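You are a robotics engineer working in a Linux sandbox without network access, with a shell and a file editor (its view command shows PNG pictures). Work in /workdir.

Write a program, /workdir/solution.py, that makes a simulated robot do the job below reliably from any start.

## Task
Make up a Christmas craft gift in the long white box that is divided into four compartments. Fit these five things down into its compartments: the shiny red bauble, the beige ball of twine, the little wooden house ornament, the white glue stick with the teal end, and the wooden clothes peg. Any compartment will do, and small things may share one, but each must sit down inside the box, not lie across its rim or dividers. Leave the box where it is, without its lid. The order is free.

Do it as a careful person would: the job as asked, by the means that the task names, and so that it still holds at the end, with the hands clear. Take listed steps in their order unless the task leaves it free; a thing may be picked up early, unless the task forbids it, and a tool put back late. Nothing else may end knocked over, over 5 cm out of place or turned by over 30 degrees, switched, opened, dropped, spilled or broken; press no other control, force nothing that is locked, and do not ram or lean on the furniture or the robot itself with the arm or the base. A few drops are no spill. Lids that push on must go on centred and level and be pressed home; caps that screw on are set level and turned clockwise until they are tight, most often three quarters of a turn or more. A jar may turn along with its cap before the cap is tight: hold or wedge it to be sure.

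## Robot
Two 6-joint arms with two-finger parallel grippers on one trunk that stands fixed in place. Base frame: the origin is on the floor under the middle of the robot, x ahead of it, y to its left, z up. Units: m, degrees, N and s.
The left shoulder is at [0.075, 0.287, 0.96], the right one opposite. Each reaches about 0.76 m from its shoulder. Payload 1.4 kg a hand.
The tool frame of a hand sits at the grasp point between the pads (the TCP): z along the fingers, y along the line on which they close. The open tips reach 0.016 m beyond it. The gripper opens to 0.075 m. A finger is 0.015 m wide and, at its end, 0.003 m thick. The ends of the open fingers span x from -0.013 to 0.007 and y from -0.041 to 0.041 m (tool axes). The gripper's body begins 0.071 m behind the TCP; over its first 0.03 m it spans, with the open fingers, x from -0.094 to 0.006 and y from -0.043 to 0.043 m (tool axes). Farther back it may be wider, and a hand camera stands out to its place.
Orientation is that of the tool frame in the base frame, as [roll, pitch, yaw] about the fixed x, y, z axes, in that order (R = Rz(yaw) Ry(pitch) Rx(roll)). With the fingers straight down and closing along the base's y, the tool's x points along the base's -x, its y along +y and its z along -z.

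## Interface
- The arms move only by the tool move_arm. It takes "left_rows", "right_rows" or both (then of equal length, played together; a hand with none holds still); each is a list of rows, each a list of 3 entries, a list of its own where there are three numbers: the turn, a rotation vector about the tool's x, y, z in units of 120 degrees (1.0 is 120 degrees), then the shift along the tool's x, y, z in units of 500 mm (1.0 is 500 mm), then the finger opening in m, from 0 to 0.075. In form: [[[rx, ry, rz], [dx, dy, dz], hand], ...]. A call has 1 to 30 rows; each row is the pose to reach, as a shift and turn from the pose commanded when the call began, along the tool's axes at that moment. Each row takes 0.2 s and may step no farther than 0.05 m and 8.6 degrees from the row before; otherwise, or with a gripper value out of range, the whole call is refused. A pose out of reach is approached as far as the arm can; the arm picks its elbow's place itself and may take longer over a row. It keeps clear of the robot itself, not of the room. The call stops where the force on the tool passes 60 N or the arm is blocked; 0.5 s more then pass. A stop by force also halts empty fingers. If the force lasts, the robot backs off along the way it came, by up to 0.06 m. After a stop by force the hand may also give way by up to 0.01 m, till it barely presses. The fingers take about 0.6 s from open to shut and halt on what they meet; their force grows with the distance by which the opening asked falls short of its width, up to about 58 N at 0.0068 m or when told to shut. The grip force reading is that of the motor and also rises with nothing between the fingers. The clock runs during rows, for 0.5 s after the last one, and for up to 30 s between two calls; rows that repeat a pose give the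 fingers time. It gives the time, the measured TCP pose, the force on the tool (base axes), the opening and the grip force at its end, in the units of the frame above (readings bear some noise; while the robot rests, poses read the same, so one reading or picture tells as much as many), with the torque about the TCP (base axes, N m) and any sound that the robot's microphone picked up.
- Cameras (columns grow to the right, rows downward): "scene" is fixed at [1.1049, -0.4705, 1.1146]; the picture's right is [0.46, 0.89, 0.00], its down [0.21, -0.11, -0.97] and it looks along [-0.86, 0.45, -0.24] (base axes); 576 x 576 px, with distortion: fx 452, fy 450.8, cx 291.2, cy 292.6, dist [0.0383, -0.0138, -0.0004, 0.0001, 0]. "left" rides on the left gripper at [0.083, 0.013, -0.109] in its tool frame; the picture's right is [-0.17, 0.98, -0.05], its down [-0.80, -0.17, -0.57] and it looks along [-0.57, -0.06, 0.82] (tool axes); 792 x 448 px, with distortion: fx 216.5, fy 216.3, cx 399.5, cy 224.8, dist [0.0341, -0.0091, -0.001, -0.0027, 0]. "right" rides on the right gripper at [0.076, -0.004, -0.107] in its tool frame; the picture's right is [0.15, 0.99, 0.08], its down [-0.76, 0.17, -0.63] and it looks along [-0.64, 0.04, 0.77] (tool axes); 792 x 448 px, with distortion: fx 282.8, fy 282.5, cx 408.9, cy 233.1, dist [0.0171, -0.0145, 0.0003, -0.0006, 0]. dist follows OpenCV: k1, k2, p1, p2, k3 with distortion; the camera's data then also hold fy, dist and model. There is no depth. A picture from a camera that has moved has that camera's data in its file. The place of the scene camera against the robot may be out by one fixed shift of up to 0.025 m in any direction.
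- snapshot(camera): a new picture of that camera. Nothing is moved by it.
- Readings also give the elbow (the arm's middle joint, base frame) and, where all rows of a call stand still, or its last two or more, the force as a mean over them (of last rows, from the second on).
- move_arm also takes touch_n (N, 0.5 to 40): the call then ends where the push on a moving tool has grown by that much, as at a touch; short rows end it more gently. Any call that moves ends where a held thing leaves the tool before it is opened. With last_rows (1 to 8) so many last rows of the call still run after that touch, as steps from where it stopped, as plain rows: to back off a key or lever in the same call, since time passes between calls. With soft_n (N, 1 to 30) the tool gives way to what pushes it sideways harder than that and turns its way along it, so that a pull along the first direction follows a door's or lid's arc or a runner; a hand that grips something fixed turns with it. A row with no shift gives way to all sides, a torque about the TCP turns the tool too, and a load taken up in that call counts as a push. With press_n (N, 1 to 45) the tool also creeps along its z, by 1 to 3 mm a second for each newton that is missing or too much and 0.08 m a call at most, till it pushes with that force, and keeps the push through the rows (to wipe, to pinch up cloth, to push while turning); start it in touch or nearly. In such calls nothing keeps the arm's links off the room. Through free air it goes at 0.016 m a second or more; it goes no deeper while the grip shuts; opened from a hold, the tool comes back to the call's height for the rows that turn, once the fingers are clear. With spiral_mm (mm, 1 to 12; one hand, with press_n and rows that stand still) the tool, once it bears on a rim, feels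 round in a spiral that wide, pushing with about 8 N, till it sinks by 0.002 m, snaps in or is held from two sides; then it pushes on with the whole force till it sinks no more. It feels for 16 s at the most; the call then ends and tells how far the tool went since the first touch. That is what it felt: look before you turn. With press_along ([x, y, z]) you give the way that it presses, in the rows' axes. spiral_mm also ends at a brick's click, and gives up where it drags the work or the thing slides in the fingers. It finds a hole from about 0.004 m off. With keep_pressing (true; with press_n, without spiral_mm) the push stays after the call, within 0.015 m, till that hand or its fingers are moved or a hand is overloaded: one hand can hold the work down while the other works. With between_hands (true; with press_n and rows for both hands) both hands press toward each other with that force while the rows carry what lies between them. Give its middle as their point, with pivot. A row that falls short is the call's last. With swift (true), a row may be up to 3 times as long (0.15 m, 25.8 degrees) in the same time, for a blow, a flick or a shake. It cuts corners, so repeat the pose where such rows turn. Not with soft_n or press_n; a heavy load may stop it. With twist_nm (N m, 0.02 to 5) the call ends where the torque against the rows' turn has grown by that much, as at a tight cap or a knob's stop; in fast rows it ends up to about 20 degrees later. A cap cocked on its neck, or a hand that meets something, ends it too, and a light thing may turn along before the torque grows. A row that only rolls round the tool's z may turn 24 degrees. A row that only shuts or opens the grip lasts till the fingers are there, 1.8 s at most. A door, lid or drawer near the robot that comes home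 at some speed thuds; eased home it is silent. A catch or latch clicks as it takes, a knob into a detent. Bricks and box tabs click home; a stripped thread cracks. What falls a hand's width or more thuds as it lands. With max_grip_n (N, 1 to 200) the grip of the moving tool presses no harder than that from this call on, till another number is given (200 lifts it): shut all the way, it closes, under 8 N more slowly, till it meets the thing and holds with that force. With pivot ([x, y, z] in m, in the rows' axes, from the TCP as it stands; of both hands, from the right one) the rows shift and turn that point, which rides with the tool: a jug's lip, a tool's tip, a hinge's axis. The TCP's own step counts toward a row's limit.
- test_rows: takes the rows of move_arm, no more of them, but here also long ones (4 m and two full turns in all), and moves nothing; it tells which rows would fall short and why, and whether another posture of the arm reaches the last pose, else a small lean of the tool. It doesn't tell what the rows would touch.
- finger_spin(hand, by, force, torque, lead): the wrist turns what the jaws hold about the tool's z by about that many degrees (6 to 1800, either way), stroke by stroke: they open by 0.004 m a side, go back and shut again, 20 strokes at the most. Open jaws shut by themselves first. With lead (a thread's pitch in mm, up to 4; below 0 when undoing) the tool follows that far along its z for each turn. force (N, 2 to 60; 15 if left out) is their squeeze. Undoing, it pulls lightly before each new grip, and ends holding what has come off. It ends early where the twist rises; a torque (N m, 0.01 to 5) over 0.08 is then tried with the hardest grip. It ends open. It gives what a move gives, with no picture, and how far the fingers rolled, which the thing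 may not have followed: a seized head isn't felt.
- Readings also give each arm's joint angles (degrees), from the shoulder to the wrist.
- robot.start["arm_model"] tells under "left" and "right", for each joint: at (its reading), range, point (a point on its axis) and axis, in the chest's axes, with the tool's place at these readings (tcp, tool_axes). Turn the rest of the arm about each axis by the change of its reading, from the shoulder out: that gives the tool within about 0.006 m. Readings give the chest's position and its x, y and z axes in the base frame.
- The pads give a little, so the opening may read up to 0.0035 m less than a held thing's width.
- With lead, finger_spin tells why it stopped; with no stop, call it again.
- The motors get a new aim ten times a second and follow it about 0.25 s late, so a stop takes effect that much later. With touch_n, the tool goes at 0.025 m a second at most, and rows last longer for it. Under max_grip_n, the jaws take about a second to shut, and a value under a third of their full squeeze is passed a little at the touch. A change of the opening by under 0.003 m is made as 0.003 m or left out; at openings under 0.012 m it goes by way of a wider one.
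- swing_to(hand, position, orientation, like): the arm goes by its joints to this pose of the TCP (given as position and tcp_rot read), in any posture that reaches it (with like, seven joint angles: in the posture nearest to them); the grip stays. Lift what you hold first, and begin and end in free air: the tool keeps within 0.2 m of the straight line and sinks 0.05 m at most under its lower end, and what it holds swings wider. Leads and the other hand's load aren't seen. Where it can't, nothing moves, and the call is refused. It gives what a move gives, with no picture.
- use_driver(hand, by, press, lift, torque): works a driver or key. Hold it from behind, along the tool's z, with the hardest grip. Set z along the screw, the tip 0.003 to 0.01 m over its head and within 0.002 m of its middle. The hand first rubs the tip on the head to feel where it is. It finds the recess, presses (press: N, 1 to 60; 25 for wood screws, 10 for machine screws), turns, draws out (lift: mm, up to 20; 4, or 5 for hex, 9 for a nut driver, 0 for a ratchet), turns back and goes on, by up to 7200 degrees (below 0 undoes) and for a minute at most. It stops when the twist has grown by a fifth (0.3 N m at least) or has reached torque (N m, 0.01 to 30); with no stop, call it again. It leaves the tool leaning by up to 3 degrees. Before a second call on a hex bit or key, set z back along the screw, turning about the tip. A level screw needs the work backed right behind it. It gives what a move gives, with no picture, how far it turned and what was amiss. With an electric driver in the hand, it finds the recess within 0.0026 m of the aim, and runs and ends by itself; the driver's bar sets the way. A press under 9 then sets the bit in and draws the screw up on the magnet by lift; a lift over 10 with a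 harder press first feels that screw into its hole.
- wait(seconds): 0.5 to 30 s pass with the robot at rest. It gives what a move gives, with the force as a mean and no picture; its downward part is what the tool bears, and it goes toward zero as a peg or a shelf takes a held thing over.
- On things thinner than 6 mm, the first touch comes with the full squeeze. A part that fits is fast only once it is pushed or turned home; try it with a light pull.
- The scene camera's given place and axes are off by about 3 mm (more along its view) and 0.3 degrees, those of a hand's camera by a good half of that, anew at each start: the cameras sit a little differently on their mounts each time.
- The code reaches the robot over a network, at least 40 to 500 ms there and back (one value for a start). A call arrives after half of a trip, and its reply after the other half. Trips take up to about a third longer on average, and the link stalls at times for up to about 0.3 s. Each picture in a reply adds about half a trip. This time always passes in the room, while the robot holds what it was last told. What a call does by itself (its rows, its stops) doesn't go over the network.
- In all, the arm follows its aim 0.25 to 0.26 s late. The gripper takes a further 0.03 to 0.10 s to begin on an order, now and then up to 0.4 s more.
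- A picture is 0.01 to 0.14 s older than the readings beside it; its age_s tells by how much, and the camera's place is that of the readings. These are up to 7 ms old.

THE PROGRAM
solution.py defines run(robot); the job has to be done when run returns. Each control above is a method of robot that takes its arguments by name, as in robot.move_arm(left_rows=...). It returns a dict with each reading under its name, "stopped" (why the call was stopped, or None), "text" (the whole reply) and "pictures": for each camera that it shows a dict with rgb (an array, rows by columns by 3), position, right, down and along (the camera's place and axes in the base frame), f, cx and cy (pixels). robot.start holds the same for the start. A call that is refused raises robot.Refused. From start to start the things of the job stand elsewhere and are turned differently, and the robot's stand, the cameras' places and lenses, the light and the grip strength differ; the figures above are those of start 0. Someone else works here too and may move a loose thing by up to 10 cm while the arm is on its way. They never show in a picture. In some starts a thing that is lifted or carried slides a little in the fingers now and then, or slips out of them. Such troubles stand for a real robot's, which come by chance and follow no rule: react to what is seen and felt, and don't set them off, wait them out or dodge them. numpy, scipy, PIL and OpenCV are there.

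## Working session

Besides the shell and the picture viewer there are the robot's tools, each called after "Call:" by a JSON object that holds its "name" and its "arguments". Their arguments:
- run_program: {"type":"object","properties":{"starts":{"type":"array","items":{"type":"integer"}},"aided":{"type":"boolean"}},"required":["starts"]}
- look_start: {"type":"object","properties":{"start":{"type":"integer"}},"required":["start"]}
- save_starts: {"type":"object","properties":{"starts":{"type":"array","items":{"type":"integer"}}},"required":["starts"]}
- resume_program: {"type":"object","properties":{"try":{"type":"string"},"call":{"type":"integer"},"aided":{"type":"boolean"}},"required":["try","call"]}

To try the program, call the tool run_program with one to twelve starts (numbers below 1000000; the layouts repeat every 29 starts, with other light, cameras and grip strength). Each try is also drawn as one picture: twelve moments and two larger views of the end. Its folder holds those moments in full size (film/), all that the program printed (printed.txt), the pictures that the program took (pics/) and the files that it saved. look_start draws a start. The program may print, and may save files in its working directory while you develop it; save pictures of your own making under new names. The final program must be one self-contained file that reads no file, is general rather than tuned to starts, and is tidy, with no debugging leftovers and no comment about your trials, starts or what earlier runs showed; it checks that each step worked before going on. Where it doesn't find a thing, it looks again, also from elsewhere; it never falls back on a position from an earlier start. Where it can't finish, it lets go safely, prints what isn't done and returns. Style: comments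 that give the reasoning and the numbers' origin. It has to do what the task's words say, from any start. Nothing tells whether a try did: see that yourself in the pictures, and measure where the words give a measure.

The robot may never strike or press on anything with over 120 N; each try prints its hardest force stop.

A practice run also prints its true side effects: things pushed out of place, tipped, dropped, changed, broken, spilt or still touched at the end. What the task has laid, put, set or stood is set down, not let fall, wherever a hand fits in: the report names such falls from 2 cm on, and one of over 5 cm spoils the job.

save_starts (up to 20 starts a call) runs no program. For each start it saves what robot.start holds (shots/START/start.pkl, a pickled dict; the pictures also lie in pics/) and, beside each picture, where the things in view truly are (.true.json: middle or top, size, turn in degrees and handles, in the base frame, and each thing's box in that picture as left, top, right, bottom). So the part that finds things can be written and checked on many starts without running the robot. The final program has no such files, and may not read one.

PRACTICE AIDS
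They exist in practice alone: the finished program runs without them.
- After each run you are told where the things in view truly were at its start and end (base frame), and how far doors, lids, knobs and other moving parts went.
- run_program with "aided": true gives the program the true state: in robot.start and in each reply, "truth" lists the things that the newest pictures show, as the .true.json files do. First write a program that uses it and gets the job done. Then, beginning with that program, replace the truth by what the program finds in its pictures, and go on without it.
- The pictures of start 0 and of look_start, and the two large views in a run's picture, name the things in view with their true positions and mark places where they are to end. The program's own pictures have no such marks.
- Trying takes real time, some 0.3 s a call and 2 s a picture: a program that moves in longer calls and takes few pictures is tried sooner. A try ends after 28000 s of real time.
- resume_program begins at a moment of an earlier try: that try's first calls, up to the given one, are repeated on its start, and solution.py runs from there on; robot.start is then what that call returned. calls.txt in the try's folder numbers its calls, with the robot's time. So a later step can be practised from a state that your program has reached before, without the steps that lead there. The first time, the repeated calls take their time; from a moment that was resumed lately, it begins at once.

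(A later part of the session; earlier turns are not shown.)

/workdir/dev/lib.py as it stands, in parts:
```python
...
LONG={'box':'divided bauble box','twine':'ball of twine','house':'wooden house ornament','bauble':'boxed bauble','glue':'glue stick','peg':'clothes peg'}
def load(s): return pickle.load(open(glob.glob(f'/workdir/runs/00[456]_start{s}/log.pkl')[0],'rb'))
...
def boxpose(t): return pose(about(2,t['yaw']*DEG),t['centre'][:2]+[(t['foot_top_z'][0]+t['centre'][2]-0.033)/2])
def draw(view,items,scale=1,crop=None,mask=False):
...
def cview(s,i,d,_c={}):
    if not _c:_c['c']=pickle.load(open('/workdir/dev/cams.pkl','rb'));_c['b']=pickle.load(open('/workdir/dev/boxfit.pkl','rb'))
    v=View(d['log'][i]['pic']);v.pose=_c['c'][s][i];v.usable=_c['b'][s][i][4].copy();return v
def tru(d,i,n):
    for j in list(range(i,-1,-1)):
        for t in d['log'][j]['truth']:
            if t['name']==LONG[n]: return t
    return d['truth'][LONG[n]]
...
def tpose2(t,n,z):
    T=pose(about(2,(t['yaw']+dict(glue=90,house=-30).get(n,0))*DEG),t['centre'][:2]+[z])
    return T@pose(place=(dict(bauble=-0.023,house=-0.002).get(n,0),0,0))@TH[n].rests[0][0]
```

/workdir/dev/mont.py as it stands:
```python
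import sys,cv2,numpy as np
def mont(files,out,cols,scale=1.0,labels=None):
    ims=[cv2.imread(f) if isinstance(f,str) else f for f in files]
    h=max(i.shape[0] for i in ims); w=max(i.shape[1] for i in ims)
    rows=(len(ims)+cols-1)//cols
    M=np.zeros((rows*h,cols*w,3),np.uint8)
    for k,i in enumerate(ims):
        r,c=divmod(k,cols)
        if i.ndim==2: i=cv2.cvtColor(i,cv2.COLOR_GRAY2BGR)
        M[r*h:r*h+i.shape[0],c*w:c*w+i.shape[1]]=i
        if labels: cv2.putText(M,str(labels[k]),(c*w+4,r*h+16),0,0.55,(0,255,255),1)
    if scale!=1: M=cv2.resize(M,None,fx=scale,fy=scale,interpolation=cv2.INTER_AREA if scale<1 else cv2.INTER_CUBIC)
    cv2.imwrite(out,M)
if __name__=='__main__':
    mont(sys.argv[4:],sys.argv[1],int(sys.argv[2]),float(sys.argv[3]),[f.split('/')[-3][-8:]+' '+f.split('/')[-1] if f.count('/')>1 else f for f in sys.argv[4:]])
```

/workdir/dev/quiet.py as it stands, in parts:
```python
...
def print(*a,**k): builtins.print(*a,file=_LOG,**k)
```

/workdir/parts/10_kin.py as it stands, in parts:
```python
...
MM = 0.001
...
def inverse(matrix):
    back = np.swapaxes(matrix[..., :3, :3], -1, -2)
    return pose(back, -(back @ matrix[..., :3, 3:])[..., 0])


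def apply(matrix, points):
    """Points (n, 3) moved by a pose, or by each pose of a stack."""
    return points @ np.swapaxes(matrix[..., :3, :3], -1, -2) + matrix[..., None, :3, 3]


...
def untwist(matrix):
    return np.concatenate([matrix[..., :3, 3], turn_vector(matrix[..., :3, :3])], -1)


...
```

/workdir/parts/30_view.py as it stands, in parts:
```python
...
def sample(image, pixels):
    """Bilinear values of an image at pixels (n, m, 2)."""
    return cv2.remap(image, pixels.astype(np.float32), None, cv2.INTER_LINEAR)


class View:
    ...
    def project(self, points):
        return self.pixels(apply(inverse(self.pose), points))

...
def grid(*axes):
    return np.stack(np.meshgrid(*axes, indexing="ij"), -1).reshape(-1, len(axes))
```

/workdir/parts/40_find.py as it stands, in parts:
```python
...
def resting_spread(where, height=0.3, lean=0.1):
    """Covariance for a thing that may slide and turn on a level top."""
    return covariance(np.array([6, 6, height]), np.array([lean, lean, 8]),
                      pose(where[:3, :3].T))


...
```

```bash
cd /workdir && cat parts/25_things.py parts/30_view.py parts/40_find.py
```

```text
def prism(outline, span, axis=2, **options):
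    """A flat part: an outline in mm, drawn out along an axis."""
    corners = [np.insert(np.array(corner, float), axis, end) for corner in outline for end in span]
    return Solid(np.array(corners) * MM, **options)


def ring(a, b, count):
    angles = np.arange(count) * 2 * np.pi / count
    return np.c_[a * np.cos(angles), b * np.sin(angles)]


class Thing:
    """What is known of a thing beforehand. Its frame's origin is where it is gripped.

    shape:   what the cameras see; `body` is the part that the first search goes by.
    balls:   (x, y, z, radius) in mm, together filling the room that it needs.
    rests:   the ways it can lie, as (axis, degrees, headings worth telling apart).
    colours: for each colour, points inside it (mm) that show that colour from all sides.
    flats:   the directions across which it has faces for the pads; none if it is round.
    """

    def __init__(self, name, body, trim, balls, rests, colours, flats=()):
        self.name = name
        self.body, self.shape = Shape(*body), Shape(*body, *trim)
        self.balls = np.array(balls, float) * MM
        self.colours = {colour: np.array(points) * MM for colour, points in colours.items()}
        self.flats = np.array(flats, float).reshape(-1, 3)
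        self.rests = []
        for axis, angle, headings in rests:
            rest = pose(about(axis, angle * DEG))
            rest[2, 3] = -apply(rest, self.body.corners)[:, 2].min()
            self.rests.append(pose(about(2, np.arange(headings) * 2 * np.pi / headings)) @ rest)


# All sizes are in mm, measured off calibrated pictures of the things.
GABLE = [(19.5, -28), (28.8, 1.4), (-1, 30.7), (-19.6, 6), (-19.5, -28)]
PEG_HALF = np.array([(-36, 6.6), (-36, 5.2), (-5, 0.6), (36, 0.6), (36, 5.5)])
CORE = np.vstack([np.eye(3), -np.eye(3)])

BAUBLE = Thing(
    "red bauble",
    body=[turned(27.4 * ring(1, 1, 48)[np.arange(-11, 12, 2)], spacing=9 * MM)],
    trim=[turned([(5.7, 26), (5.7, 32)], sides=10, axis=0, spacing=2 * MM),
          prism([(33, 0), (47, 15), (60, 12), (70, 5), (73, 0), (70, -5), (60, -12), (47, -15)],
                (-0.1, 0.1), spacing=3 * MM)],
    balls=[(0, 0, 0, 27.5), (40, 0, 0, 8), (50, 9, 0, 6), (50, -9, 0, 6), (66, 0, 0, 7)],
    rests=[(1, 0, 1)],
    colours={"red": 18 * CORE})
TWINE = Thing(
    "ball of twine",
    body=[turned([(25, -29.5), (30, -24.5), (31.9, -14.5), (32.5, 0), (31.9, 15.5),
                  (28.8, 25.5), (19, 29)], sides=20),
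          turned([(5.8, 29.3), (5.8, 29.4)], sides=12)],
    trim=[],
    balls=[(x, y, z, 19.5) for x, y in ring(12, 12, 8) for z in (-10, 10)],
    rests=[(1, 0, 1), (1, 90, 24)],
    colours={"wound": 18 * CORE})
HOUSE = Thing(
    "wooden house",
    body=[prism(GABLE, (-11.5, 11.5), axis=1, creases=True),
          prism(ring(6, 9.5, 12) + (0.3, -13), (-12.2, -12), axis=1)],
    trim=[],
    balls=([(x, y, z, 0.5) for x, z in GABLE for y in (-11, 11)]
           + [(x, 0, z, 12) for x, z in ((-8, -16), (9, -16), (-8, 3), (15, 0), (0, 14))]
           + [(0, -10, 48, 6), (0, 10, 48, 6), (0, 0, 59, 7)]),
    rests=[(0, 0, 36), (0, 90, 36), (0, -90, 36), (1, -90, 36), (1, 72.5, 36),
           (1, 135.5, 36), (1, -127, 36)],
    colours={"wood": CORE * (12, 5, 8) + (2, 0, 7)},
    flats=[(0, 1, 0), (0.99, 0, -0.15)])
GLUE = Thing(
    "glue stick",
    body=[turned([(12.4, -47.5), (12.4, 47.5)], sides=16, axis=0)],
    trim=[],
    balls=[(x, 0, 0, 12.5) for x in np.linspace(-38, 38, 7)],
    rests=[(1, 0, 60)],
    colours={"teal": [(x, 0, 0) for x in (22, 28, 34, 40)],
             "white": [(x, 0, 0) for x in (-20, -14, -8, -2)]})
PEG = Thing(
    "clothes peg",
    body=[prism(PEG_HALF * (1, side), (-3, 4.5)) for side in (1, -1)],
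    trim=[],
    balls=[(x, 0, 0, 6) for x in np.linspace(-33, 33, 9)],
    rests=[(0, 0, 72), (0, 90, 36)],
    colours={"wood": [(x, y, 2) for x in (-12, 18, 26) for y in (-3.8, 3.8)],
             "marked": [(x, 0, 2) for x in (-22, -12, -2, 10)]},
    flats=[(0, 1, 0), (0, 0, 1)])

# The box's frame: the origin under its middle, on the table, x along its length.
BOX_X, BOX_Y, BOX_TOP, WALL, FLOOR = 135, 64.7, 65.5, 1.6, 1.3
DIVIDER_PITCH, DIVIDER_TOP, DIVIDER = 67, 57, 2.2
BOX = Shape(
    *[block((-BOX_X, BOX_X), (s * BOX_Y, s * (BOX_Y - WALL)), (0, BOX_TOP), spacing=8 * MM)
      for s in (1, -1)],
    *[block((s * BOX_X, s * (BOX_X - WALL)), (-BOX_Y, BOX_Y), (0, BOX_TOP), spacing=8 * MM)
      for s in (1, -1)],
    *[block((x - DIVIDER / 2, x + DIVIDER / 2), (WALL - BOX_Y, BOX_Y - WALL),
            (FLOOR, DIVIDER_TOP), spacing=8 * MM) for x in (-DIVIDER_PITCH, 0, DIVIDER_PITCH)],
    block((-BOX_X, BOX_X), (-BOX_Y, BOX_Y), (0, FLOOR), drawn=False))

# A finger is a wedge. Its sections in mm: (tool z, back x, front x, thickness).
FINGER = [(16, -8, 6.2, 1.6), (-12, -30, 6.7, 5.5), (-40, -52, 5.7, 17.8), (-54, -96, 5.7, 23)]


def finger_section(section, gap, side):
    z, back, front, thickness = section
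    return np.array([(x, side * (gap / MM / 2 + 1 + y), z)
                     for x in (back, front) for y in (0, thickness)]) * MM


def gripper_shape(gap):
    """The gripper as its own camera sees it; only the fingers' lower parts have edges."""
    parts = [block((-90, 6), (-gap / MM / 2 - 25, gap / MM / 2 + 25), (-75, -61), drawn=False),
             block((-90, 0), (-50, 50), (-140, -70), drawn=False)]
    for side in (1, -1):
        sections = [finger_section(s, gap, side) for s in FINGER + [(-66, -96, 5.7, 23)]]
        for k, (low, high) in enumerate(zip(sections, sections[1:])):
            part = Solid(np.vstack([low, high]), 2 * MM, drawn=k < 2)
            edges = part.edges
            part.edges = edges[((edges[:, 5] != 0) | (edges[:, 2] > 0)) & (edges[:, 0] > -40 * MM)]
            parts.append(part)
    return Shape(*parts)


# ------------------------------------------------------------------ pictures

FAINT_EDGE = 1.5  # Lab units a pixel; the wood's grain stays mostly under this


def ramp(value, zero, one):
    return np.clip((value - zero) / (one - zero), 0, 1)


def sample(image, pixels):
    """Bilinear values of an image at pixels (n, m, 2)."""
    return cv2.remap(image, pixels.astype(np.float32), None, cv2.INTER_LINEAR)


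class View:
    """A picture with its lens, its camera's pose and its colour gradients."""

    def __init__(self, picture):
        self.rgb = np.ascontiguousarray(picture["rgb"], np.uint8)
        self.size = np.array(self.rgb.shape[1::-1])
        self.focal = np.array([picture["f"], picture.get("fy", picture["f"])])
        self.centre = np.array([picture["cx"], picture["cy"]])
        self.lens = np.asarray(picture.get("dist", np.zeros(5)))
        axes = np.array([picture["right"], picture["down"], picture["along"]]).T
        self.pose = pose(turn(turn_vector(axes)), picture["position"])
        self.usable = np.zeros(self.rgb.shape[:2], np.uint8)
        self.usable[3:-3, 3:-3] = 1
        self.lab = cv2.cvtColor(self.rgb.astype(np.float32) / 255, cv2.COLOR_RGB2Lab)
        # Shadows and wood grain mostly change lightness, so hue counts for more.
        colour = cv2.GaussianBlur(self.lab, (0, 0), 0.7) * np.float32([1, 1.5, 1.5])
        self.dx = cv2.Scharr(colour, -1, 1, 0) / 32
        self.dy = cv2.Scharr(colour, -1, 0, 1) / 32
        self.fields, self.colours = {}, {}

    def pixels(self, points):
        """Pixels of points in the camera's own frame."""
        depth = np.maximum(points[..., 2], 5 * MM)
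        x, y = points[..., 0] / depth, points[..., 1] / depth
        k1, k2, p1, p2, k3 = self.lens
        # The lens polynomial only holds out to the picture's corners.
        r2 = np.minimum(x * x + y * y, norm(0.55 * self.size / self.focal) ** 2)
        inside = r2 / (x * x + y * y + 1e-12)
        gain = 1 + r2 * (k1 + r2 * (k2 + r2 * k3)) + 2 * inside * (p1 * y + p2 * x)
        return np.stack([x * gain + p2 * r2, y * gain + p1 * r2], -1) * self.focal + self.centre

    def project(self, points):
        return self.pixels(apply(inverse(self.pose), points))

    def index(self, pixels):
        """Flat index of the nearest pixel; what lies outside lands on the border."""
        column = np.clip(pixels[..., 0] + 0.5, 0, self.size[0] - 1).astype(np.int32)
        row = np.clip(pixels[..., 1] + 0.5, 0, self.size[1] - 1).astype(np.int32)
        return row * np.int32(self.size[0]) + column

    def shows(self, pixels):
        return self.usable.ravel()[self.index(pixels)] > 0

    def has_in_sight(self, points, others=()):
        """Which points (camera's frame) show; `others` are (shape, pose) pairs in the way."""
        shown = self.shows(self.pixels(points)) & (points[:, 2] > 20 * MM)
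        for shape, where in others:
            local = inverse(where) @ self.pose
            shown[shown] = ~shape.hides(apply(local, points[shown]), local[:3, 3])
        return shown

    def blank(self, shape, where, border=4):
        """Leave out the pixels that a shape covers."""
        for part in shape.parts:
            corners = self.project(apply(where, part.corners)).round().astype(np.int32)
            hull = cv2.convexHull(corners)
            cv2.fillConvexPoly(self.usable, hull, 0)
            cv2.polylines(self.usable, [hull], True, 0, 2 * border)
        self.fields = {}

    def field(self, blur):
        """Edge directions as complex numbers of twice their angle, at most 1 long.

        Clutter of all directions averages to nothing in this form, and taking off
        the wide mean cancels the wood's grain, so only true outlines score.
        """
        if blur not in self.fields:
            slope = self.dx + 1j * self.dy
            power = (self.dx ** 2 + self.dy ** 2).sum(-1)
            field = (slope ** 2).sum(-1) / (power + FAINT_EDGE ** 2) * self.usable
            field = field.astype(np.complex64)[..., None].view(np.float32)
            field = cv2.GaussianBlur(field, (0, 0), blur) - cv2.GaussianBlur(field, (0, 0), 6 + blur)
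            self.fields[blur] = (field * self.usable[..., None]).view(np.complex64).ravel()
        return self.fields[blur]

    def colour(self, name):
        """How much each pixel looks like a colour or texture (0 to 1). Hues are taken
        against the table's, the commonest warm one, which undoes the camera's cast."""
        if not self.colours:
            logs = np.log(cv2.GaussianBlur(self.rgb.astype(np.float32), (0, 0), 0.8) + 4)
            red, blue = logs[..., 0] - logs[..., 1], logs[..., 2] - logs[..., 1]
            light = logs.mean(-1)
            table = self.usable > 0
            table &= light > np.percentile(light[table], 25)
            table &= red - blue > np.median((red - blue)[table])
            red, blue = red - np.median(red[table]), blue - np.median(blue[table])
            detail = cv2.GaussianBlur(np.abs(light - cv2.GaussianBlur(light, (0, 0), 2)), (0, 0), 2)
            self.colours = {
                "red": ramp(red, 0.2, 0.4) * ramp(blue, -0.05, 0.1),
                "teal": ramp(-red, 0.3, 0.5) * ramp(blue, 0.15, 0.3),
                "white": ramp(blue - red, 0.15, 0.35) * ramp(-red, 0.55, 0.4),
                "wood": ramp(np.abs(red), 0.3, 0.18) * ramp(np.abs(blue), 0.36, 0.22),
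                "wound": ramp(np.abs(red + 0.05), 0.35, 0.25) * ramp(detail, 0.002, 0.008),
                "marked": ramp(detail, 0.005, 0.03)}
        return self.colours[name].ravel()

    def outline(self, shape, poses):
        """A shape's visible edge points at each pose: the pose's index, the point in
        the camera's frame, its pixel, and its piece of edge in pixels."""
        local = inverse(self.pose) @ poses
        which, edge = shape.outline(inverse(local)[:, :3, 3])
        rotation = local[which, :3, :3]
        points = np.einsum("nij,nj->ni", rotation, shape.edges[edge, :3]) + local[which, :3, 3]
        steps = np.einsum("nij,nj->ni", rotation, shape.edges[edge, 3:6])
        pixels = self.pixels(points)
        return which, points, pixels, (self.pixels(points + 0.1 * steps) - pixels) * 10

    def match(self, shape, poses, shifts=np.zeros((1, 3)), blur=0.6):
        """How well the outline lies on edges for each pose and small shift, and how
        much of it is in sight (both 0 to 1, as poses x shifts)."""
        which, points, pixels, steps = self.outline(shape, poses)
        length = norm(steps)
        weight = length / np.bincount(which, length, len(poses))[which]
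        across = unit(steps) @ [-1j, -1]
        wanted = np.conj(across) ** 2 * weight
        rates = np.stack([self.pixels(points + MM * axis) - pixels
                          for axis in self.pose[:3, :3]], 1).astype(np.float32)
        moved = (shifts / MM).astype(np.float32) @ rates + pixels[:, None].astype(np.float32)
        index = self.index(moved)
        first = np.searchsorted(which, np.arange(len(poses)))
        scores = (self.field(blur)[index] * np.conj(wanted).astype(np.complex64)[:, None]).real
        seen = self.usable.ravel()[index] * weight.astype(np.float32)[:, None]
        return np.add.reduceat(scores, first), np.add.reduceat(seen, first)

    def edge_offsets(self, pixels, steps, width):
        """How far across each piece of outline the picture's edge lies, looking about
        `width` pixels to either side: normals, offsets and their trust (0 to 1)."""
        along = unit(steps)
        across = along[:, ::-1] * [1, -1]
        offsets = np.arange(-np.ceil(3 * width + 1), np.ceil(3 * width + 1) + 0.1, 0.5)
        slope = 0
        for slide in (-1.5, 0, 1.5):
            line = (pixels + slide * along)[:, None] + offsets[:, None] * across[:, None]
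            slope = slope + (sample(self.dx, line) * across[:, :1, None]
                             + sample(self.dy, line) * across[:, 1:, None]) / 3
        slope = norm(slope)
        before, here, after = slope[:, :-2], slope[:, 1:-1], slope[:, 2:]
        peak = (here > before) & (here >= after) & self.shows(line[:, 1:-1])
        place = offsets[1:-1] + peak * 0.25 * (after - before) / (2 * here - before - after + 1e-9)
        # Strong edges outvote faint ones, near ones far ones.
        strength = here ** 2 / (here ** 2 + (2 * FAINT_EDGE) ** 2)
        votes = peak * strength * np.exp(-0.5 * (place / width) ** 2)
        best = votes.argmax(1)[:, None]
        vote = np.take_along_axis(votes, best, 1)[:, 0]
        return across, np.take_along_axis(place, best, 1)[:, 0], vote / (votes.sum(1) + 0.15)

    def pull(self, shape, where, width, others=()):
        """Normal equations for the twist (in the thing's frame) that lays its outline
        on the picture's edges."""
        _, points, pixels, steps = self.outline(shape, where[None])
        keep = self.has_in_sight(points, others)
        if not keep.any():
            return np.zeros((6, 6)), np.zeros(6)
        points, pixels, steps = points[keep], pixels[keep], steps[keep]
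        across, offset, trust = self.edge_offsets(pixels, steps, width)
        local = inverse(self.pose) @ where
        rate = np.stack([((self.pixels(points + 0.1 * MM * axis) - pixels) * across).sum(-1)
                         for axis in local[:3, :3].T], -1) / (0.1 * MM)
        rate = np.hstack([rate, np.cross(apply(inverse(local), points), rate)])
        # Neighbouring points err together: count 15 px of edge as one measurement.
        weight = trust * norm(steps) / 15 / (0.5 * width) ** 2
        return rate.T @ (rate * weight[:, None]), rate.T @ (offset * weight)


def fit(views, shape, where, spread, widths=(3, 2, 1.5, 1, 1, 1), expected=None, others=()):
    """Refine a shape's pose on the edges of some views.

    `spread` is the covariance of its twist from `expected`, in its own frame.
    Returns the pose and the information matrix that the pictures gave.
    """
    expected = where if expected is None else expected
    firmness = np.linalg.inv(spread)
    for width in widths:
        pulls = [view.pull(shape, where, width, others) for view in views]
        known, push = sum(p[0] for p in pulls), sum(p[1] for p in pulls)
        home = untwist(inverse(where) @ expected)
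        where = where @ twist(np.linalg.solve(known + firmness, push + firmness @ home))
    return where, known


def carried(matrix):
    """The 6 x 6 matrix that takes a twist in a pose's own frame to the outer frame."""
    rotation, place = matrix[:3, :3], matrix[:3, 3]
    return np.block([[rotation, np.cross(place, rotation.T).T], [np.zeros((3, 3)), rotation]])


def covariance(shift, angle, frame=np.eye(4)):
    """Covariance of a twist with these spreads (mm, degrees) along a frame's axes."""
    root = carried(frame) * np.r_[np.ones(3) * shift * MM, np.ones(3) * angle * DEG]
    return root @ root.T


def grid(*axes):
    return np.stack(np.meshgrid(*axes, indexing="ij"), -1).reshape(-1, len(axes))


# ------------------------------------------------------------ finding things

def resting_spread(where, height=0.3, lean=0.1):
    """Covariance for a thing that may slide and turn on a level top."""
    return covariance(np.array([6, 6, height]), np.array([lean, lean, 8]),
                      pose(where[:3, :3].T))


def likeness(views, thing, where, others=()):
    """How well the views bear out a thing at a pose (about 0.5 at best), and how many
    views' worth of it they have in sight. Both outline and colours have to agree."""
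    edges = seen = 0.0
    colours = np.zeros((len(thing.colours), 2))
    for view in views:
        _, points, pixels, steps = view.outline(thing.body, where[None])
        share = norm(steps) / norm(steps).sum() * view.has_in_sight(points, others)
        across = unit(steps) @ [-1j, -1]
        edges += (view.field(0.8)[view.index(pixels)] * across ** 2).real @ share
        seen += share.sum()
        for k, (colour, inside) in enumerate(thing.colours.items()):
            points = apply(inverse(view.pose) @ where, inside)
            shown = view.has_in_sight(points, others)
            colours[k] += view.colour(colour)[view.index(view.pixels(points))] @ shown, shown.sum()
    agreement = (colours[:, 0] + 0.25) / (colours[:, 1] + 0.5)
    return edges / (seen + 0.1 * len(views)) * ramp(agreement.min(), 0.05, 0.7), seen


def search(views, thing, low, high, height, rests, others=(), tries=12):
    """Look for a thing lying at a height, between two corners on the table.
    Returns (likeness, pose) of the best places, best first."""
    step, cell = 3.5 * MM, 12
    offsets = (np.arange(cell) - (cell - 1) / 2) * step
    shifts = grid(offsets, offsets, [0])
    count = np.ceil((np.array(high) - low) / (cell * step)).astype(int)
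    middles = grid(*[(a + b) / 2 + (np.arange(n) - (n - 1) / 2) * cell * step
                     for a, b, n in zip(low, high, count)], [height])
    peaks = []
    for middle in middles:
        poses = shifted(rests, middle)
        score, seen = np.zeros((2, len(poses), len(shifts)))
        for view in views:
            if view.has_in_sight(apply(inverse(view.pose), middle + shifts[::11]), others).any():
                matched = view.match(thing.body, poses, shifts, 1.3)
                score, seen = score + matched[0], seen + matched[1]
        score /= seen + 0.25 * len(views)
        for _ in range(2):
            k, j = np.unravel_index(score.argmax(), score.shape)
            peaks.append((score[k, j], shifted(poses[k], shifts[j])))
            # The runner-up has to differ: an outline may fit both ways round.
            alike = np.einsum("nij,ij->n", poses[:, :3, :3], poses[k, :3, :3]) > 2
            score[np.ix_(alike, norm(shifts - shifts[j]) < 15 * MM)] = -1
    peaks.sort(key=lambda peak: -peak[0])
    peaks = [(likeness(views, thing, where, others)[0], where) for _, where in peaks[:5 * tries]]
    peaks.sort(key=lambda peak: -peak[0])
    found = []
    for _, where in peaks[:tries]:
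        where, _ = fit(views, thing.body, where, resting_spread(where, 1.5), (2, 1.5, 1, 1),
                       others=others)
        found.append((likeness(views, thing, where, others)[0], where))
    return sorted(found, key=lambda peak: -peak[0])
```

```bash
cd /workdir && cat dev/lib.py dev/collect.py dev/quiet.py dev/boxfit.py dev/t_find.py
```

```text
import os; os.environ["OMP_NUM_THREADS"]=os.environ["OPENBLAS_NUM_THREADS"]="1"
import sys,glob,pickle,time,os
sys.path.insert(0,'/workdir/dev')
for _f in sorted(glob.glob('/workdir/parts/*.py')): exec(compile(open(_f).read(),_f,'exec'))
from mont import mont
np.set_printoptions(precision=2,suppress=True,linewidth=200)
cv2.setNumThreads(1)
LONG={'box':'divided bauble box','twine':'ball of twine','house':'wooden house ornament','bauble':'boxed bauble','glue':'glue stick','peg':'clothes peg'}
def load(s): return pickle.load(open(glob.glob(f'/workdir/runs/00[456]_start{s}/log.pkl')[0],'rb'))
def readp(r,h): return pose(Rotation.from_euler('xyz',r[h+'_tcp_rot'],degrees=True).as_matrix(),r[h+'_position'])
def boxpose(t): return pose(about(2,t['yaw']*DEG),t['centre'][:2]+[(t['foot_top_z'][0]+t['centre'][2]-0.033)/2])
def draw(view,items,scale=1,crop=None,mask=False):
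    im=view.rgb[...,::-1].copy()
    if mask: im[view.usable==0]//=2
    o=np.zeros(2)
    if crop is not None:
        c,r=crop; o=np.round(np.array(c)-r); im=cv2.warpAffine(im,np.float32([[1,0,-o[0]],[0,1,-o[1]]]),(2*r,2*r))
    im=cv2.resize(im,None,fx=scale,fy=scale,interpolation=cv2.INTER_CUBIC)
    for sh,T,col in items:
        _,P,px,st=view.outline(sh,T[None])
        for p,s,z in zip(px,st,P[:,2]):
            if z<0.02: continue
            a=((p-s*.25-o+.5)*scale-.5)*16; b=((p+s*.25-o+.5)*scale-.5)*16
            if abs(a).max()<1e6: cv2.line(im,tuple(int(x) for x in a),tuple(int(x) for x in b),col,1,cv2.LINE_AA,4)
    return im
def cview(s,i,d,_c={}):
    if not _c:_c['c']=pickle.load(open('/workdir/dev/cams.pkl','rb'));_c['b']=pickle.load(open('/workdir/dev/boxfit.pkl','rb'))
    v=View(d['log'][i]['pic']);v.pose=_c['c'][s][i];v.usable=_c['b'][s][i][4].copy();return v
def tru(d,i,n):
    for j in list(range(i,-1,-1)):
        for t in d['log'][j]['truth']:
            if t['name']==LONG[n]: return t
    return d['truth'][LONG[n]]
TH=dict(bauble=BAUBLE,twine=TWINE,glue=GLUE,house=HOUSE,peg=PEG)
def tpose2(t,n,z):
    T=pose(about(2,(t['yaw']+dict(glue=90,house=-30).get(n,0))*DEG),t['centre'][:2]+[z])
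    return T@pose(place=(dict(bauble=-0.023,house=-0.002).get(n,0),0,0))@TH[n].rests[0][0]
import pickle
np.set_printoptions(precision=2,suppress=True,linewidth=200)
def read(r,h): return pose(Rotation.from_euler('xyz',r[h+'_tcp_rot'],degrees=True).as_matrix(),r[h+'_position'])
class Arm:
    def __init__(s,robot,h):
        s.robot=robot;s.h=h;s.r=robot.start;s.q=backward(h,read(s.r,h));s.gap=0.075;s.log=[]
    def go(s,q,gap=None,hold=0,n=1,**kw):
        if gap is not None: s.gap=gap
        while True:
            T=forward(s.h,np.linspace(s.q,q,n+1)); d=untwist(inverse(T[:-1])@T[1:])
            if norm(d[:,:3]).max()<0.04 and norm(d[:,3:]).max()<8*DEG: break
            n+=1
        d=untwist(inverse(T[0])@T[1:]); rows=[[list(x[3:]/DEG/120),list(x[:3]/0.5),s.gap] for x in d]; rows+=rows[-1:]*hold
        before=backward(s.h,read(s.r,s.h))
        s.r=s.robot.move_arm(**{s.h+'_rows':rows},**kw)
        now=backward(s.h,read(s.r,s.h))
        print(s.h,'t',s.r['t'],'dcmd',(q-s.q)/DEG,'moved',(now-before)/DEG,'lag',(q-now)/DEG,'F',s.r[s.h+'_ft_force'],s.r['stopped'],[(k,v) for k,v in s.r.items() if 'hand' in k])
        s.q=q; s.log.append((q,s.r))
        return s.r
def tool(h,p,tilt,yaw):
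    b=arm_base(h); a=np.arctan2(p[1]-b[1],p[0]-b[0])
    return pose(about(2,a)@about(1,np.pi-tilt*DEG)@about(2,a-yaw*DEG),p)
def reach(h,p,tilt,yaw):
    for t in range(tilt,70,2):
        q=backward(h,tool(h,p,t,yaw))
        if joint_room(q)>2*DEG and q[2]>26*DEG: return q
def run(robot):
    tr={t['name']:t for t in robot.start['truth']}
    arms={h:Arm(robot,h) for h in SIDE}; log=[]
    rng=np.random.default_rng(int(robot.start['pictures']['scene']['f']*10))
    for h,a in arms.items(): a.go(reach(h,(0.26,0.45*SIDE[h],1.02),0,0))
    def shot(h,tag):
        s=robot.snapshot(camera=h); tr.update({t['name']:t for t in s['truth']})
        p=s['pictures'][h]; log.append(dict(h=h,tag=tag,cmd=arms[h].q,move={k:v for k,v in arms[h].r.items() if k not in('truth','text')},pic=p,truth=s['truth']))
    for h,a in arms.items():
        sg=SIDE[h]
        for p,t,y in (((0.33,0.25,1.02),0,-10),((0.46,0.24,1.0),5,-15),((0.39,0.07,1.0),0,0)):
            a.go(reach(h,(p[0],p[1]*sg,p[2]),t,y*sg),hold=1); shot(h,'survey')
        box=tr['divided bauble box']; z0=box['foot_top_z'][0]
        for name in (['ball of twine','wooden house ornament'] if sg>0 else ['boxed bauble','glue stick','clothes peg']):
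            c=np.array(tr[name]['centre']); b=arm_base(h); az=np.arctan2(c[1]-b[1],c[0]-b[0])/DEG; y=az+rng.uniform(-80,80)
            hi=reach(h,(c[0]-0.02,c[1],z0+0.17),10,y); lo=reach(h,(c[0],c[1],z0+(0.125 if 'house' in name else 0.10)),15,y)
            if hi is None or lo is None: continue
            a.go(hi,hold=1); shot(h,name+' hi')
            if forward(h,lo)[2,2]<-0.72:
                a.go(lo,hold=1); shot(h,name+' lo'); a.go(hi)
        ax=about(2,box['yaw']*DEG)[:,0]
        cs=sorted([np.array(box['centre'])+ax*k*0.0665 for k in(-1.5,-.5,.5,1.5)],key=lambda c:norm(c-arm_base(h)))
        for k,c in enumerate(cs[:2]):
            b=arm_base(h); az=np.arctan2(c[1]-b[1],c[0]-b[0])/DEG
            y=az+(box['yaw']+90*k-az+90)%180-90
            hi=reach(h,(c[0]-0.02,c[1],z0+0.17),10,y); lo=reach(h,(c[0],c[1],z0+0.11),20,y)
            if hi is None or lo is None: continue
            a.go(hi,gap=[0.06,0.025][k]); a.go(lo,hold=1); shot(h,'box')
            if k==0:
                for i in range(3): a.go(a.q+lo-backward(h,read(a.r,h)))
                shot(h,'box')
            a.go(hi)
        a.go(reach(h,(0.33,0.25*sg,1.02),0,-10*sg),gap=0.075,hold=1); shot(h,'again')
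        a.go(reach(h,(0.26,0.45*sg,1.02),0,0))
    sc=robot.snapshot(camera='scene')
    pickle.dump(dict(start=robot.start,log=log,scene=sc,truth=tr,moves={h:[(q,{k:v for k,v in r.items() if k not in('truth','text')}) for q,r in a.log] for h,a in arms.items()}),open('log.pkl','wb'))
import builtins
_LOG=open('log.txt','w',buffering=1)
def print(*a,**k): builtins.print(*a,file=_LOG,**k)
from lib import *
def mkbox(t=1.6,hd=57,p=67,td=2.2,fl=1.3,L=135,W=64.7,H=65.5):
    o=dict(spacing=7*MM)
    return Shape(*[block((-L,L),(s*W,s*(W-t)),(0,H),**o) for s in(1,-1)],*[block((s*L,s*(L-t)),(-W,W),(0,H),**o) for s in(1,-1)],
      *[block((k*p-td/2,k*p+td/2),(t-W,W-t),(fl,hd),**o) for k in(-1,0,1)],block((-L,L),(-W,W),(0,fl),drawn=False))
def locate(v,BOX,B,wide=8):
    # camera turns about the wrist
    g=grid(np.arange(-wide,wide+.1,4),np.arange(-wide,wide+.1,4),np.arange(-6,6.1,2))*DEG
    g=np.c_[np.zeros((len(g),3)),g]
    P=v.pose@twist(g)@inverse(v.pose)@B
    P=np.concatenate([shifted(P,UP*z) for z in(-.016,-.008,0,.008,.016)])
    d=norm(v.pose[:3,3]-B[:3,3]); ray=unit(v.pose[:3,3]-B[:3,3]); a=unit(np.cross(ray,v.pose[:3,1])); b=np.cross(ray,a)
    sh=grid(np.arange(-3,4),np.arange(-3,4))@np.array([a,b])*d*0.9*DEG
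    sc,seen=v.match(BOX,P,sh,3)
    cov=covariance(15,4,inverse(B)@v.pose); best=None
    for k in np.argsort(-sc.max(1))[:6]:
        W,K=fit([v],BOX,shifted(P[k],sh[sc[k].argmax()]),cov,(6,4,4,3,3,2,2,1.5,1,1,1),expected=B)
        s,n=v.match(BOX,W[None])
        if best is None or s[0,0]>best[0]: best=(s[0,0],n[0,0],W,K)
    return best
def work(s):
    BOX=mkbox(); d=load(s); B=boxpose(d['truth'][LONG['box']]); out=[]
    for l in d['log']:
        v=View(l['pic']); h=l['h']; T=readp(l['move'],h); g=l['move'][h+'_finger_gap']*500
        v.blank(Shape(block((-90,7),(-68,68),(-140,-58)),*[Solid(np.array([(7,s_*g,16),(-6,s_*g,16),(7,s_*(g+3),16),(7,s_*(g+25),-55),(7,s_*g,-60),(-90,s_*g,-55)])*MM) for s_ in(1,-1)]),T,6)
        out.append(locate(v,BOX,B)+(v.usable,))
    return out
if __name__=='__main__':
    from multiprocessing import Pool
    t0=time.time(); R=Pool(2).map(work,range(14)); print(time.time()-t0)
    pickle.dump(R,open('dev/boxfit.pkl','wb'))
    for r in R: print(' '.join(f'{100*a/(n+1e-6):2.0f}/{10*n:1.0f}' for a,n,*_ in r))
    ims=[]
    for s,i in((1,0),(1,9),(2,2),(3,20),(4,8),(5,21)):
        l=load(s)['log'][i]; v=View(l['pic']); v.usable=R[s][i][4]; ims.append(draw(v,[(mkbox(),R[s][i][2],(0,0,255))],mask=True))
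    mont(ims,'dev/m1.png',2)
from lib import *
def work(s):
    d=load(s);I=[i for i,l in enumerate(d['log']) if l['tag']=='survey'];V=[cview(s,i,d) for i in I];B=boxpose(d['truth'][LONG['box']])
    others=[(BOX,B)];o=f'{s:2d}'
    for n,th in TH.items():
        t0=time.time();F=search(V,th,(0.27,-0.47),(0.8,0.5),B[2,3],th.rests[0],others)
        T=tpose2(tru(d,I[0],n),n,B[2,3]);W=F[0][1]
        nx=max([f[0] for f in F if norm(f[1][:3,3]-W[:3,3])>0.04]+[0])
        o+=f' | {n} {F[0][0]:.2f}/{nx:.2f} e{norm((W-T)[:2,3])/MM:4.1f}'+(f' a{turn_vector(W[:3,:3]@T[:3,:3].T)[2]/DEG:4.0f}' if len(th.rests[0])>1 else '')+f' {time.time()-t0:.0f}s'
        others.append((th.body,W))
    print(o,flush=True)
if __name__=='__main__':
    from multiprocessing import Pool
    Pool(2).map(work,range(14),1)
```

```bash
cd /workdir && cat dev/mont.py && cat > dev/peg0.py <<'E'
from lib import *
ims=[]
for s in (0,1,2,3,5,6,8,10):
    d=load(s);B=boxpose(d['truth'][LONG['box']])
    I=[i for i,l in enumerate(d['log']) if (l['tag']=='survey' and l['h']=='right') or 'peg' in l['tag']]
    for i in (I+I)[:5]:
        v=cview(s,i,d);T=tpose2(tru(d,i,'peg'),'peg',B[2,3])
        c=v.project(T[None,:3,3])[0]
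        r=int(v.focal[0]*0.055/ (inverse(v.pose)@T)[2,3])
        ims.append(cv2.resize(draw(v,[],1,(c,r)),(200,200),interpolation=cv2.INTER_CUBIC))
mont(ims,'dev/m1.png',10)
d=load(3);ims=[draw(cview(3,i,d),[]) for i,l in enumerate(d['log']) if l['tag']=='survey']
mont(ims,'dev/m2.png',2)
E
python dev/peg0.py
```

```text
import sys,cv2,numpy as np
def mont(files,out,cols,scale=1.0,labels=None):
    ims=[cv2.imread(f) if isinstance(f,str) else f for f in files]
    h=max(i.shape[0] for i in ims); w=max(i.shape[1] for i in ims)
    rows=(len(ims)+cols-1)//cols
    M=np.zeros((rows*h,cols*w,3),np.uint8)
    for k,i in enumerate(ims):
        r,c=divmod(k,cols)
        if i.ndim==2: i=cv2.cvtColor(i,cv2.COLOR_GRAY2BGR)
        M[r*h:r*h+i.shape[0],c*w:c*w+i.shape[1]]=i
        if labels: cv2.putText(M,str(labels[k]),(c*w+4,r*h+16),0,0.55,(0,255,255),1)
    if scale!=1: M=cv2.resize(M,None,fx=scale,fy=scale,interpolation=cv2.INTER_AREA if scale<1 else cv2.INTER_CUBIC)
    cv2.imwrite(out,M)
if __name__=='__main__':
    mont(sys.argv[4:],sys.argv[1],int(sys.argv[2]),float(sys.argv[3]),[f.split('/')[-3][-8:]+' '+f.split('/')[-1] if f.count('/')>1 else f for f in sys.argv[4:]])
```

View /workdir/dev/m1.png

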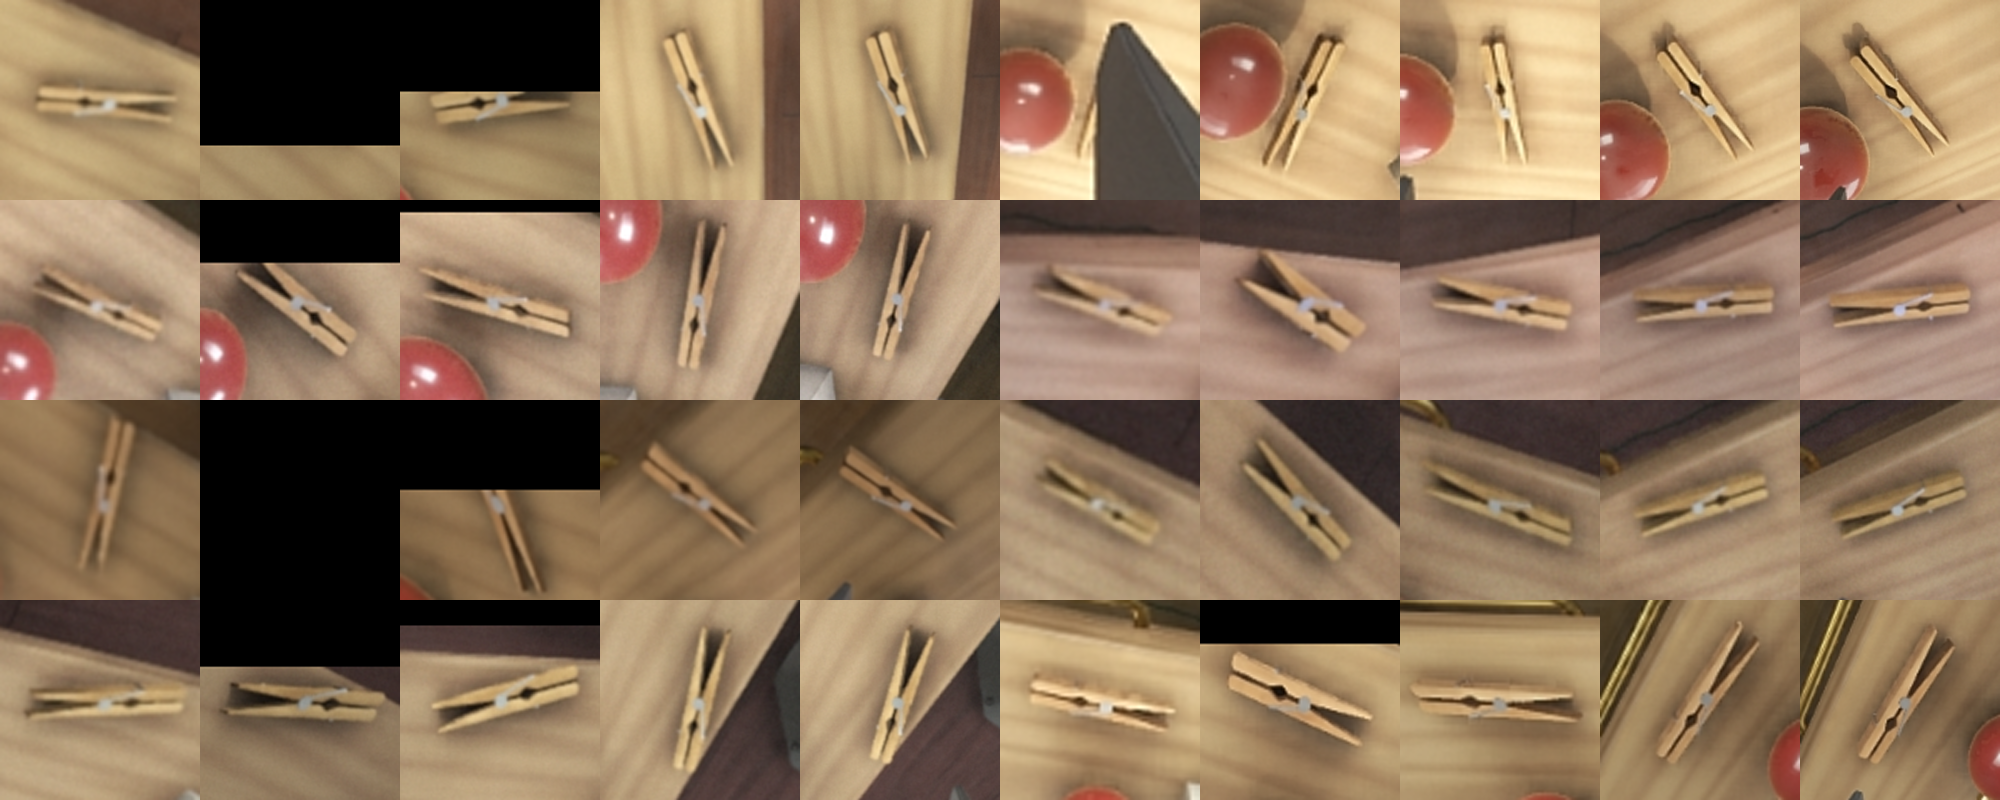

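View /workdir/dev/m2.png

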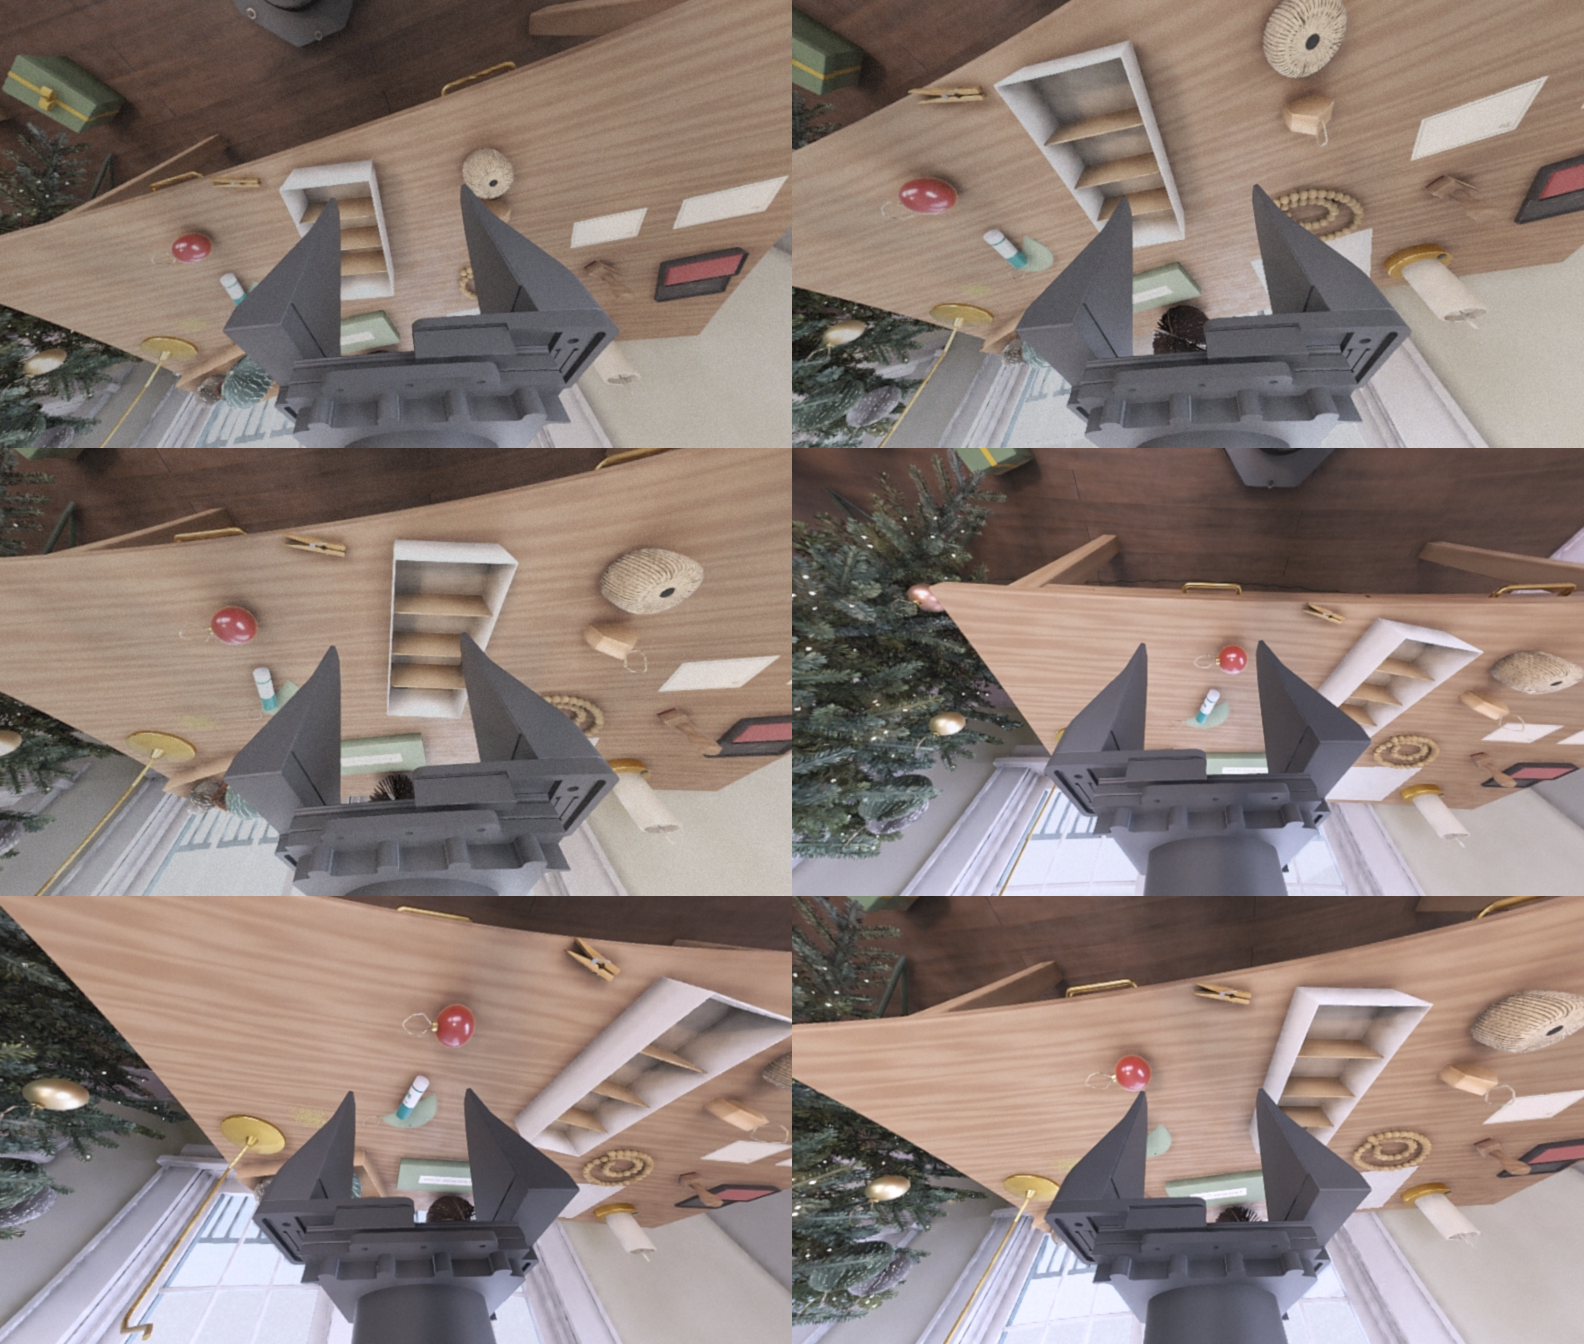

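```bash
cd /workdir && cat > dev/peg1.py <<'E'
from lib import *
# mean rectified appearance of the peg
acc=[];ims=[]
for s in range(14):
    d=load(s);B=boxpose(d['truth'][LONG['box']])
    for i,l in enumerate(d['log']):
        if 'peg lo' not in l['tag']: continue
        v=cview(s,i,d);t=tru(d,i,'peg');T=tpose2(t,'peg',B[2,3])
        W,_=fit([v],PEG.body,T,resting_spread(T),(2,1.5,1,1))
        P=grid(np.arange(-50,50,.25),np.arange(-15,15,.25),[4.5])*MM
        px=v.project(apply(W,P)).reshape(400,120,2).transpose(1,0,2)
        im=sample(v.rgb,px)[...,::-1].copy();acc.append(im.astype(float))
        for x in range(-40,41,10): im[:6,int((x+50)*4)]=255
        ims.append(im);print(s,t['size'] if 'size' in t else t.keys(),untwist(inverse(T)@W)[:3]/MM)
m=np.mean(acc,0).astype(np.uint8)
for x in range(-40,41,10): m[:6,int((x+50)*4)]=255
mont(ims+[m],'dev/m1.png',3)
E
python dev/peg1.py
```

```text
0 [0.073, 0.013, 0.01] [-0.68  0.63 -0.14]
1 [0.074, 0.013, 0.01] [-1.63  0.31 -0.14]
2 [0.072, 0.012, 0.01] [-1.11 -1.29  0.01]
3 [0.074, 0.013, 0.011] [ 0.08 -1.02  0.19]
4 [0.073, 0.013, 0.01] [-0.84  1.29 -0.05]
5 [0.069, 0.012, 0.01] [-2.63 -0.01 -0.08]
6 [0.073, 0.013, 0.009] [-1.58 -0.8   0.  ]
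7 [0.075, 0.013, 0.01] [-1.82 -0.89 -0.05]
8 [0.077, 0.013, 0.011] [ 2.84 -0.04  0.14]
9 [0.075, 0.013, 0.01] [ 0.23 -0.24  0.09]
10 [0.077, 0.013, 0.01] [0.37 0.16 0.1 ]
11 [0.069, 0.012, 0.01] [ 0.53  0.79 -0.07]
12 [0.068, 0.012, 0.01] [-2.11 -1.38 -0.07]
13 [0.07, 0.012, 0.01] [ 0.07  0.43 -0.07]
```

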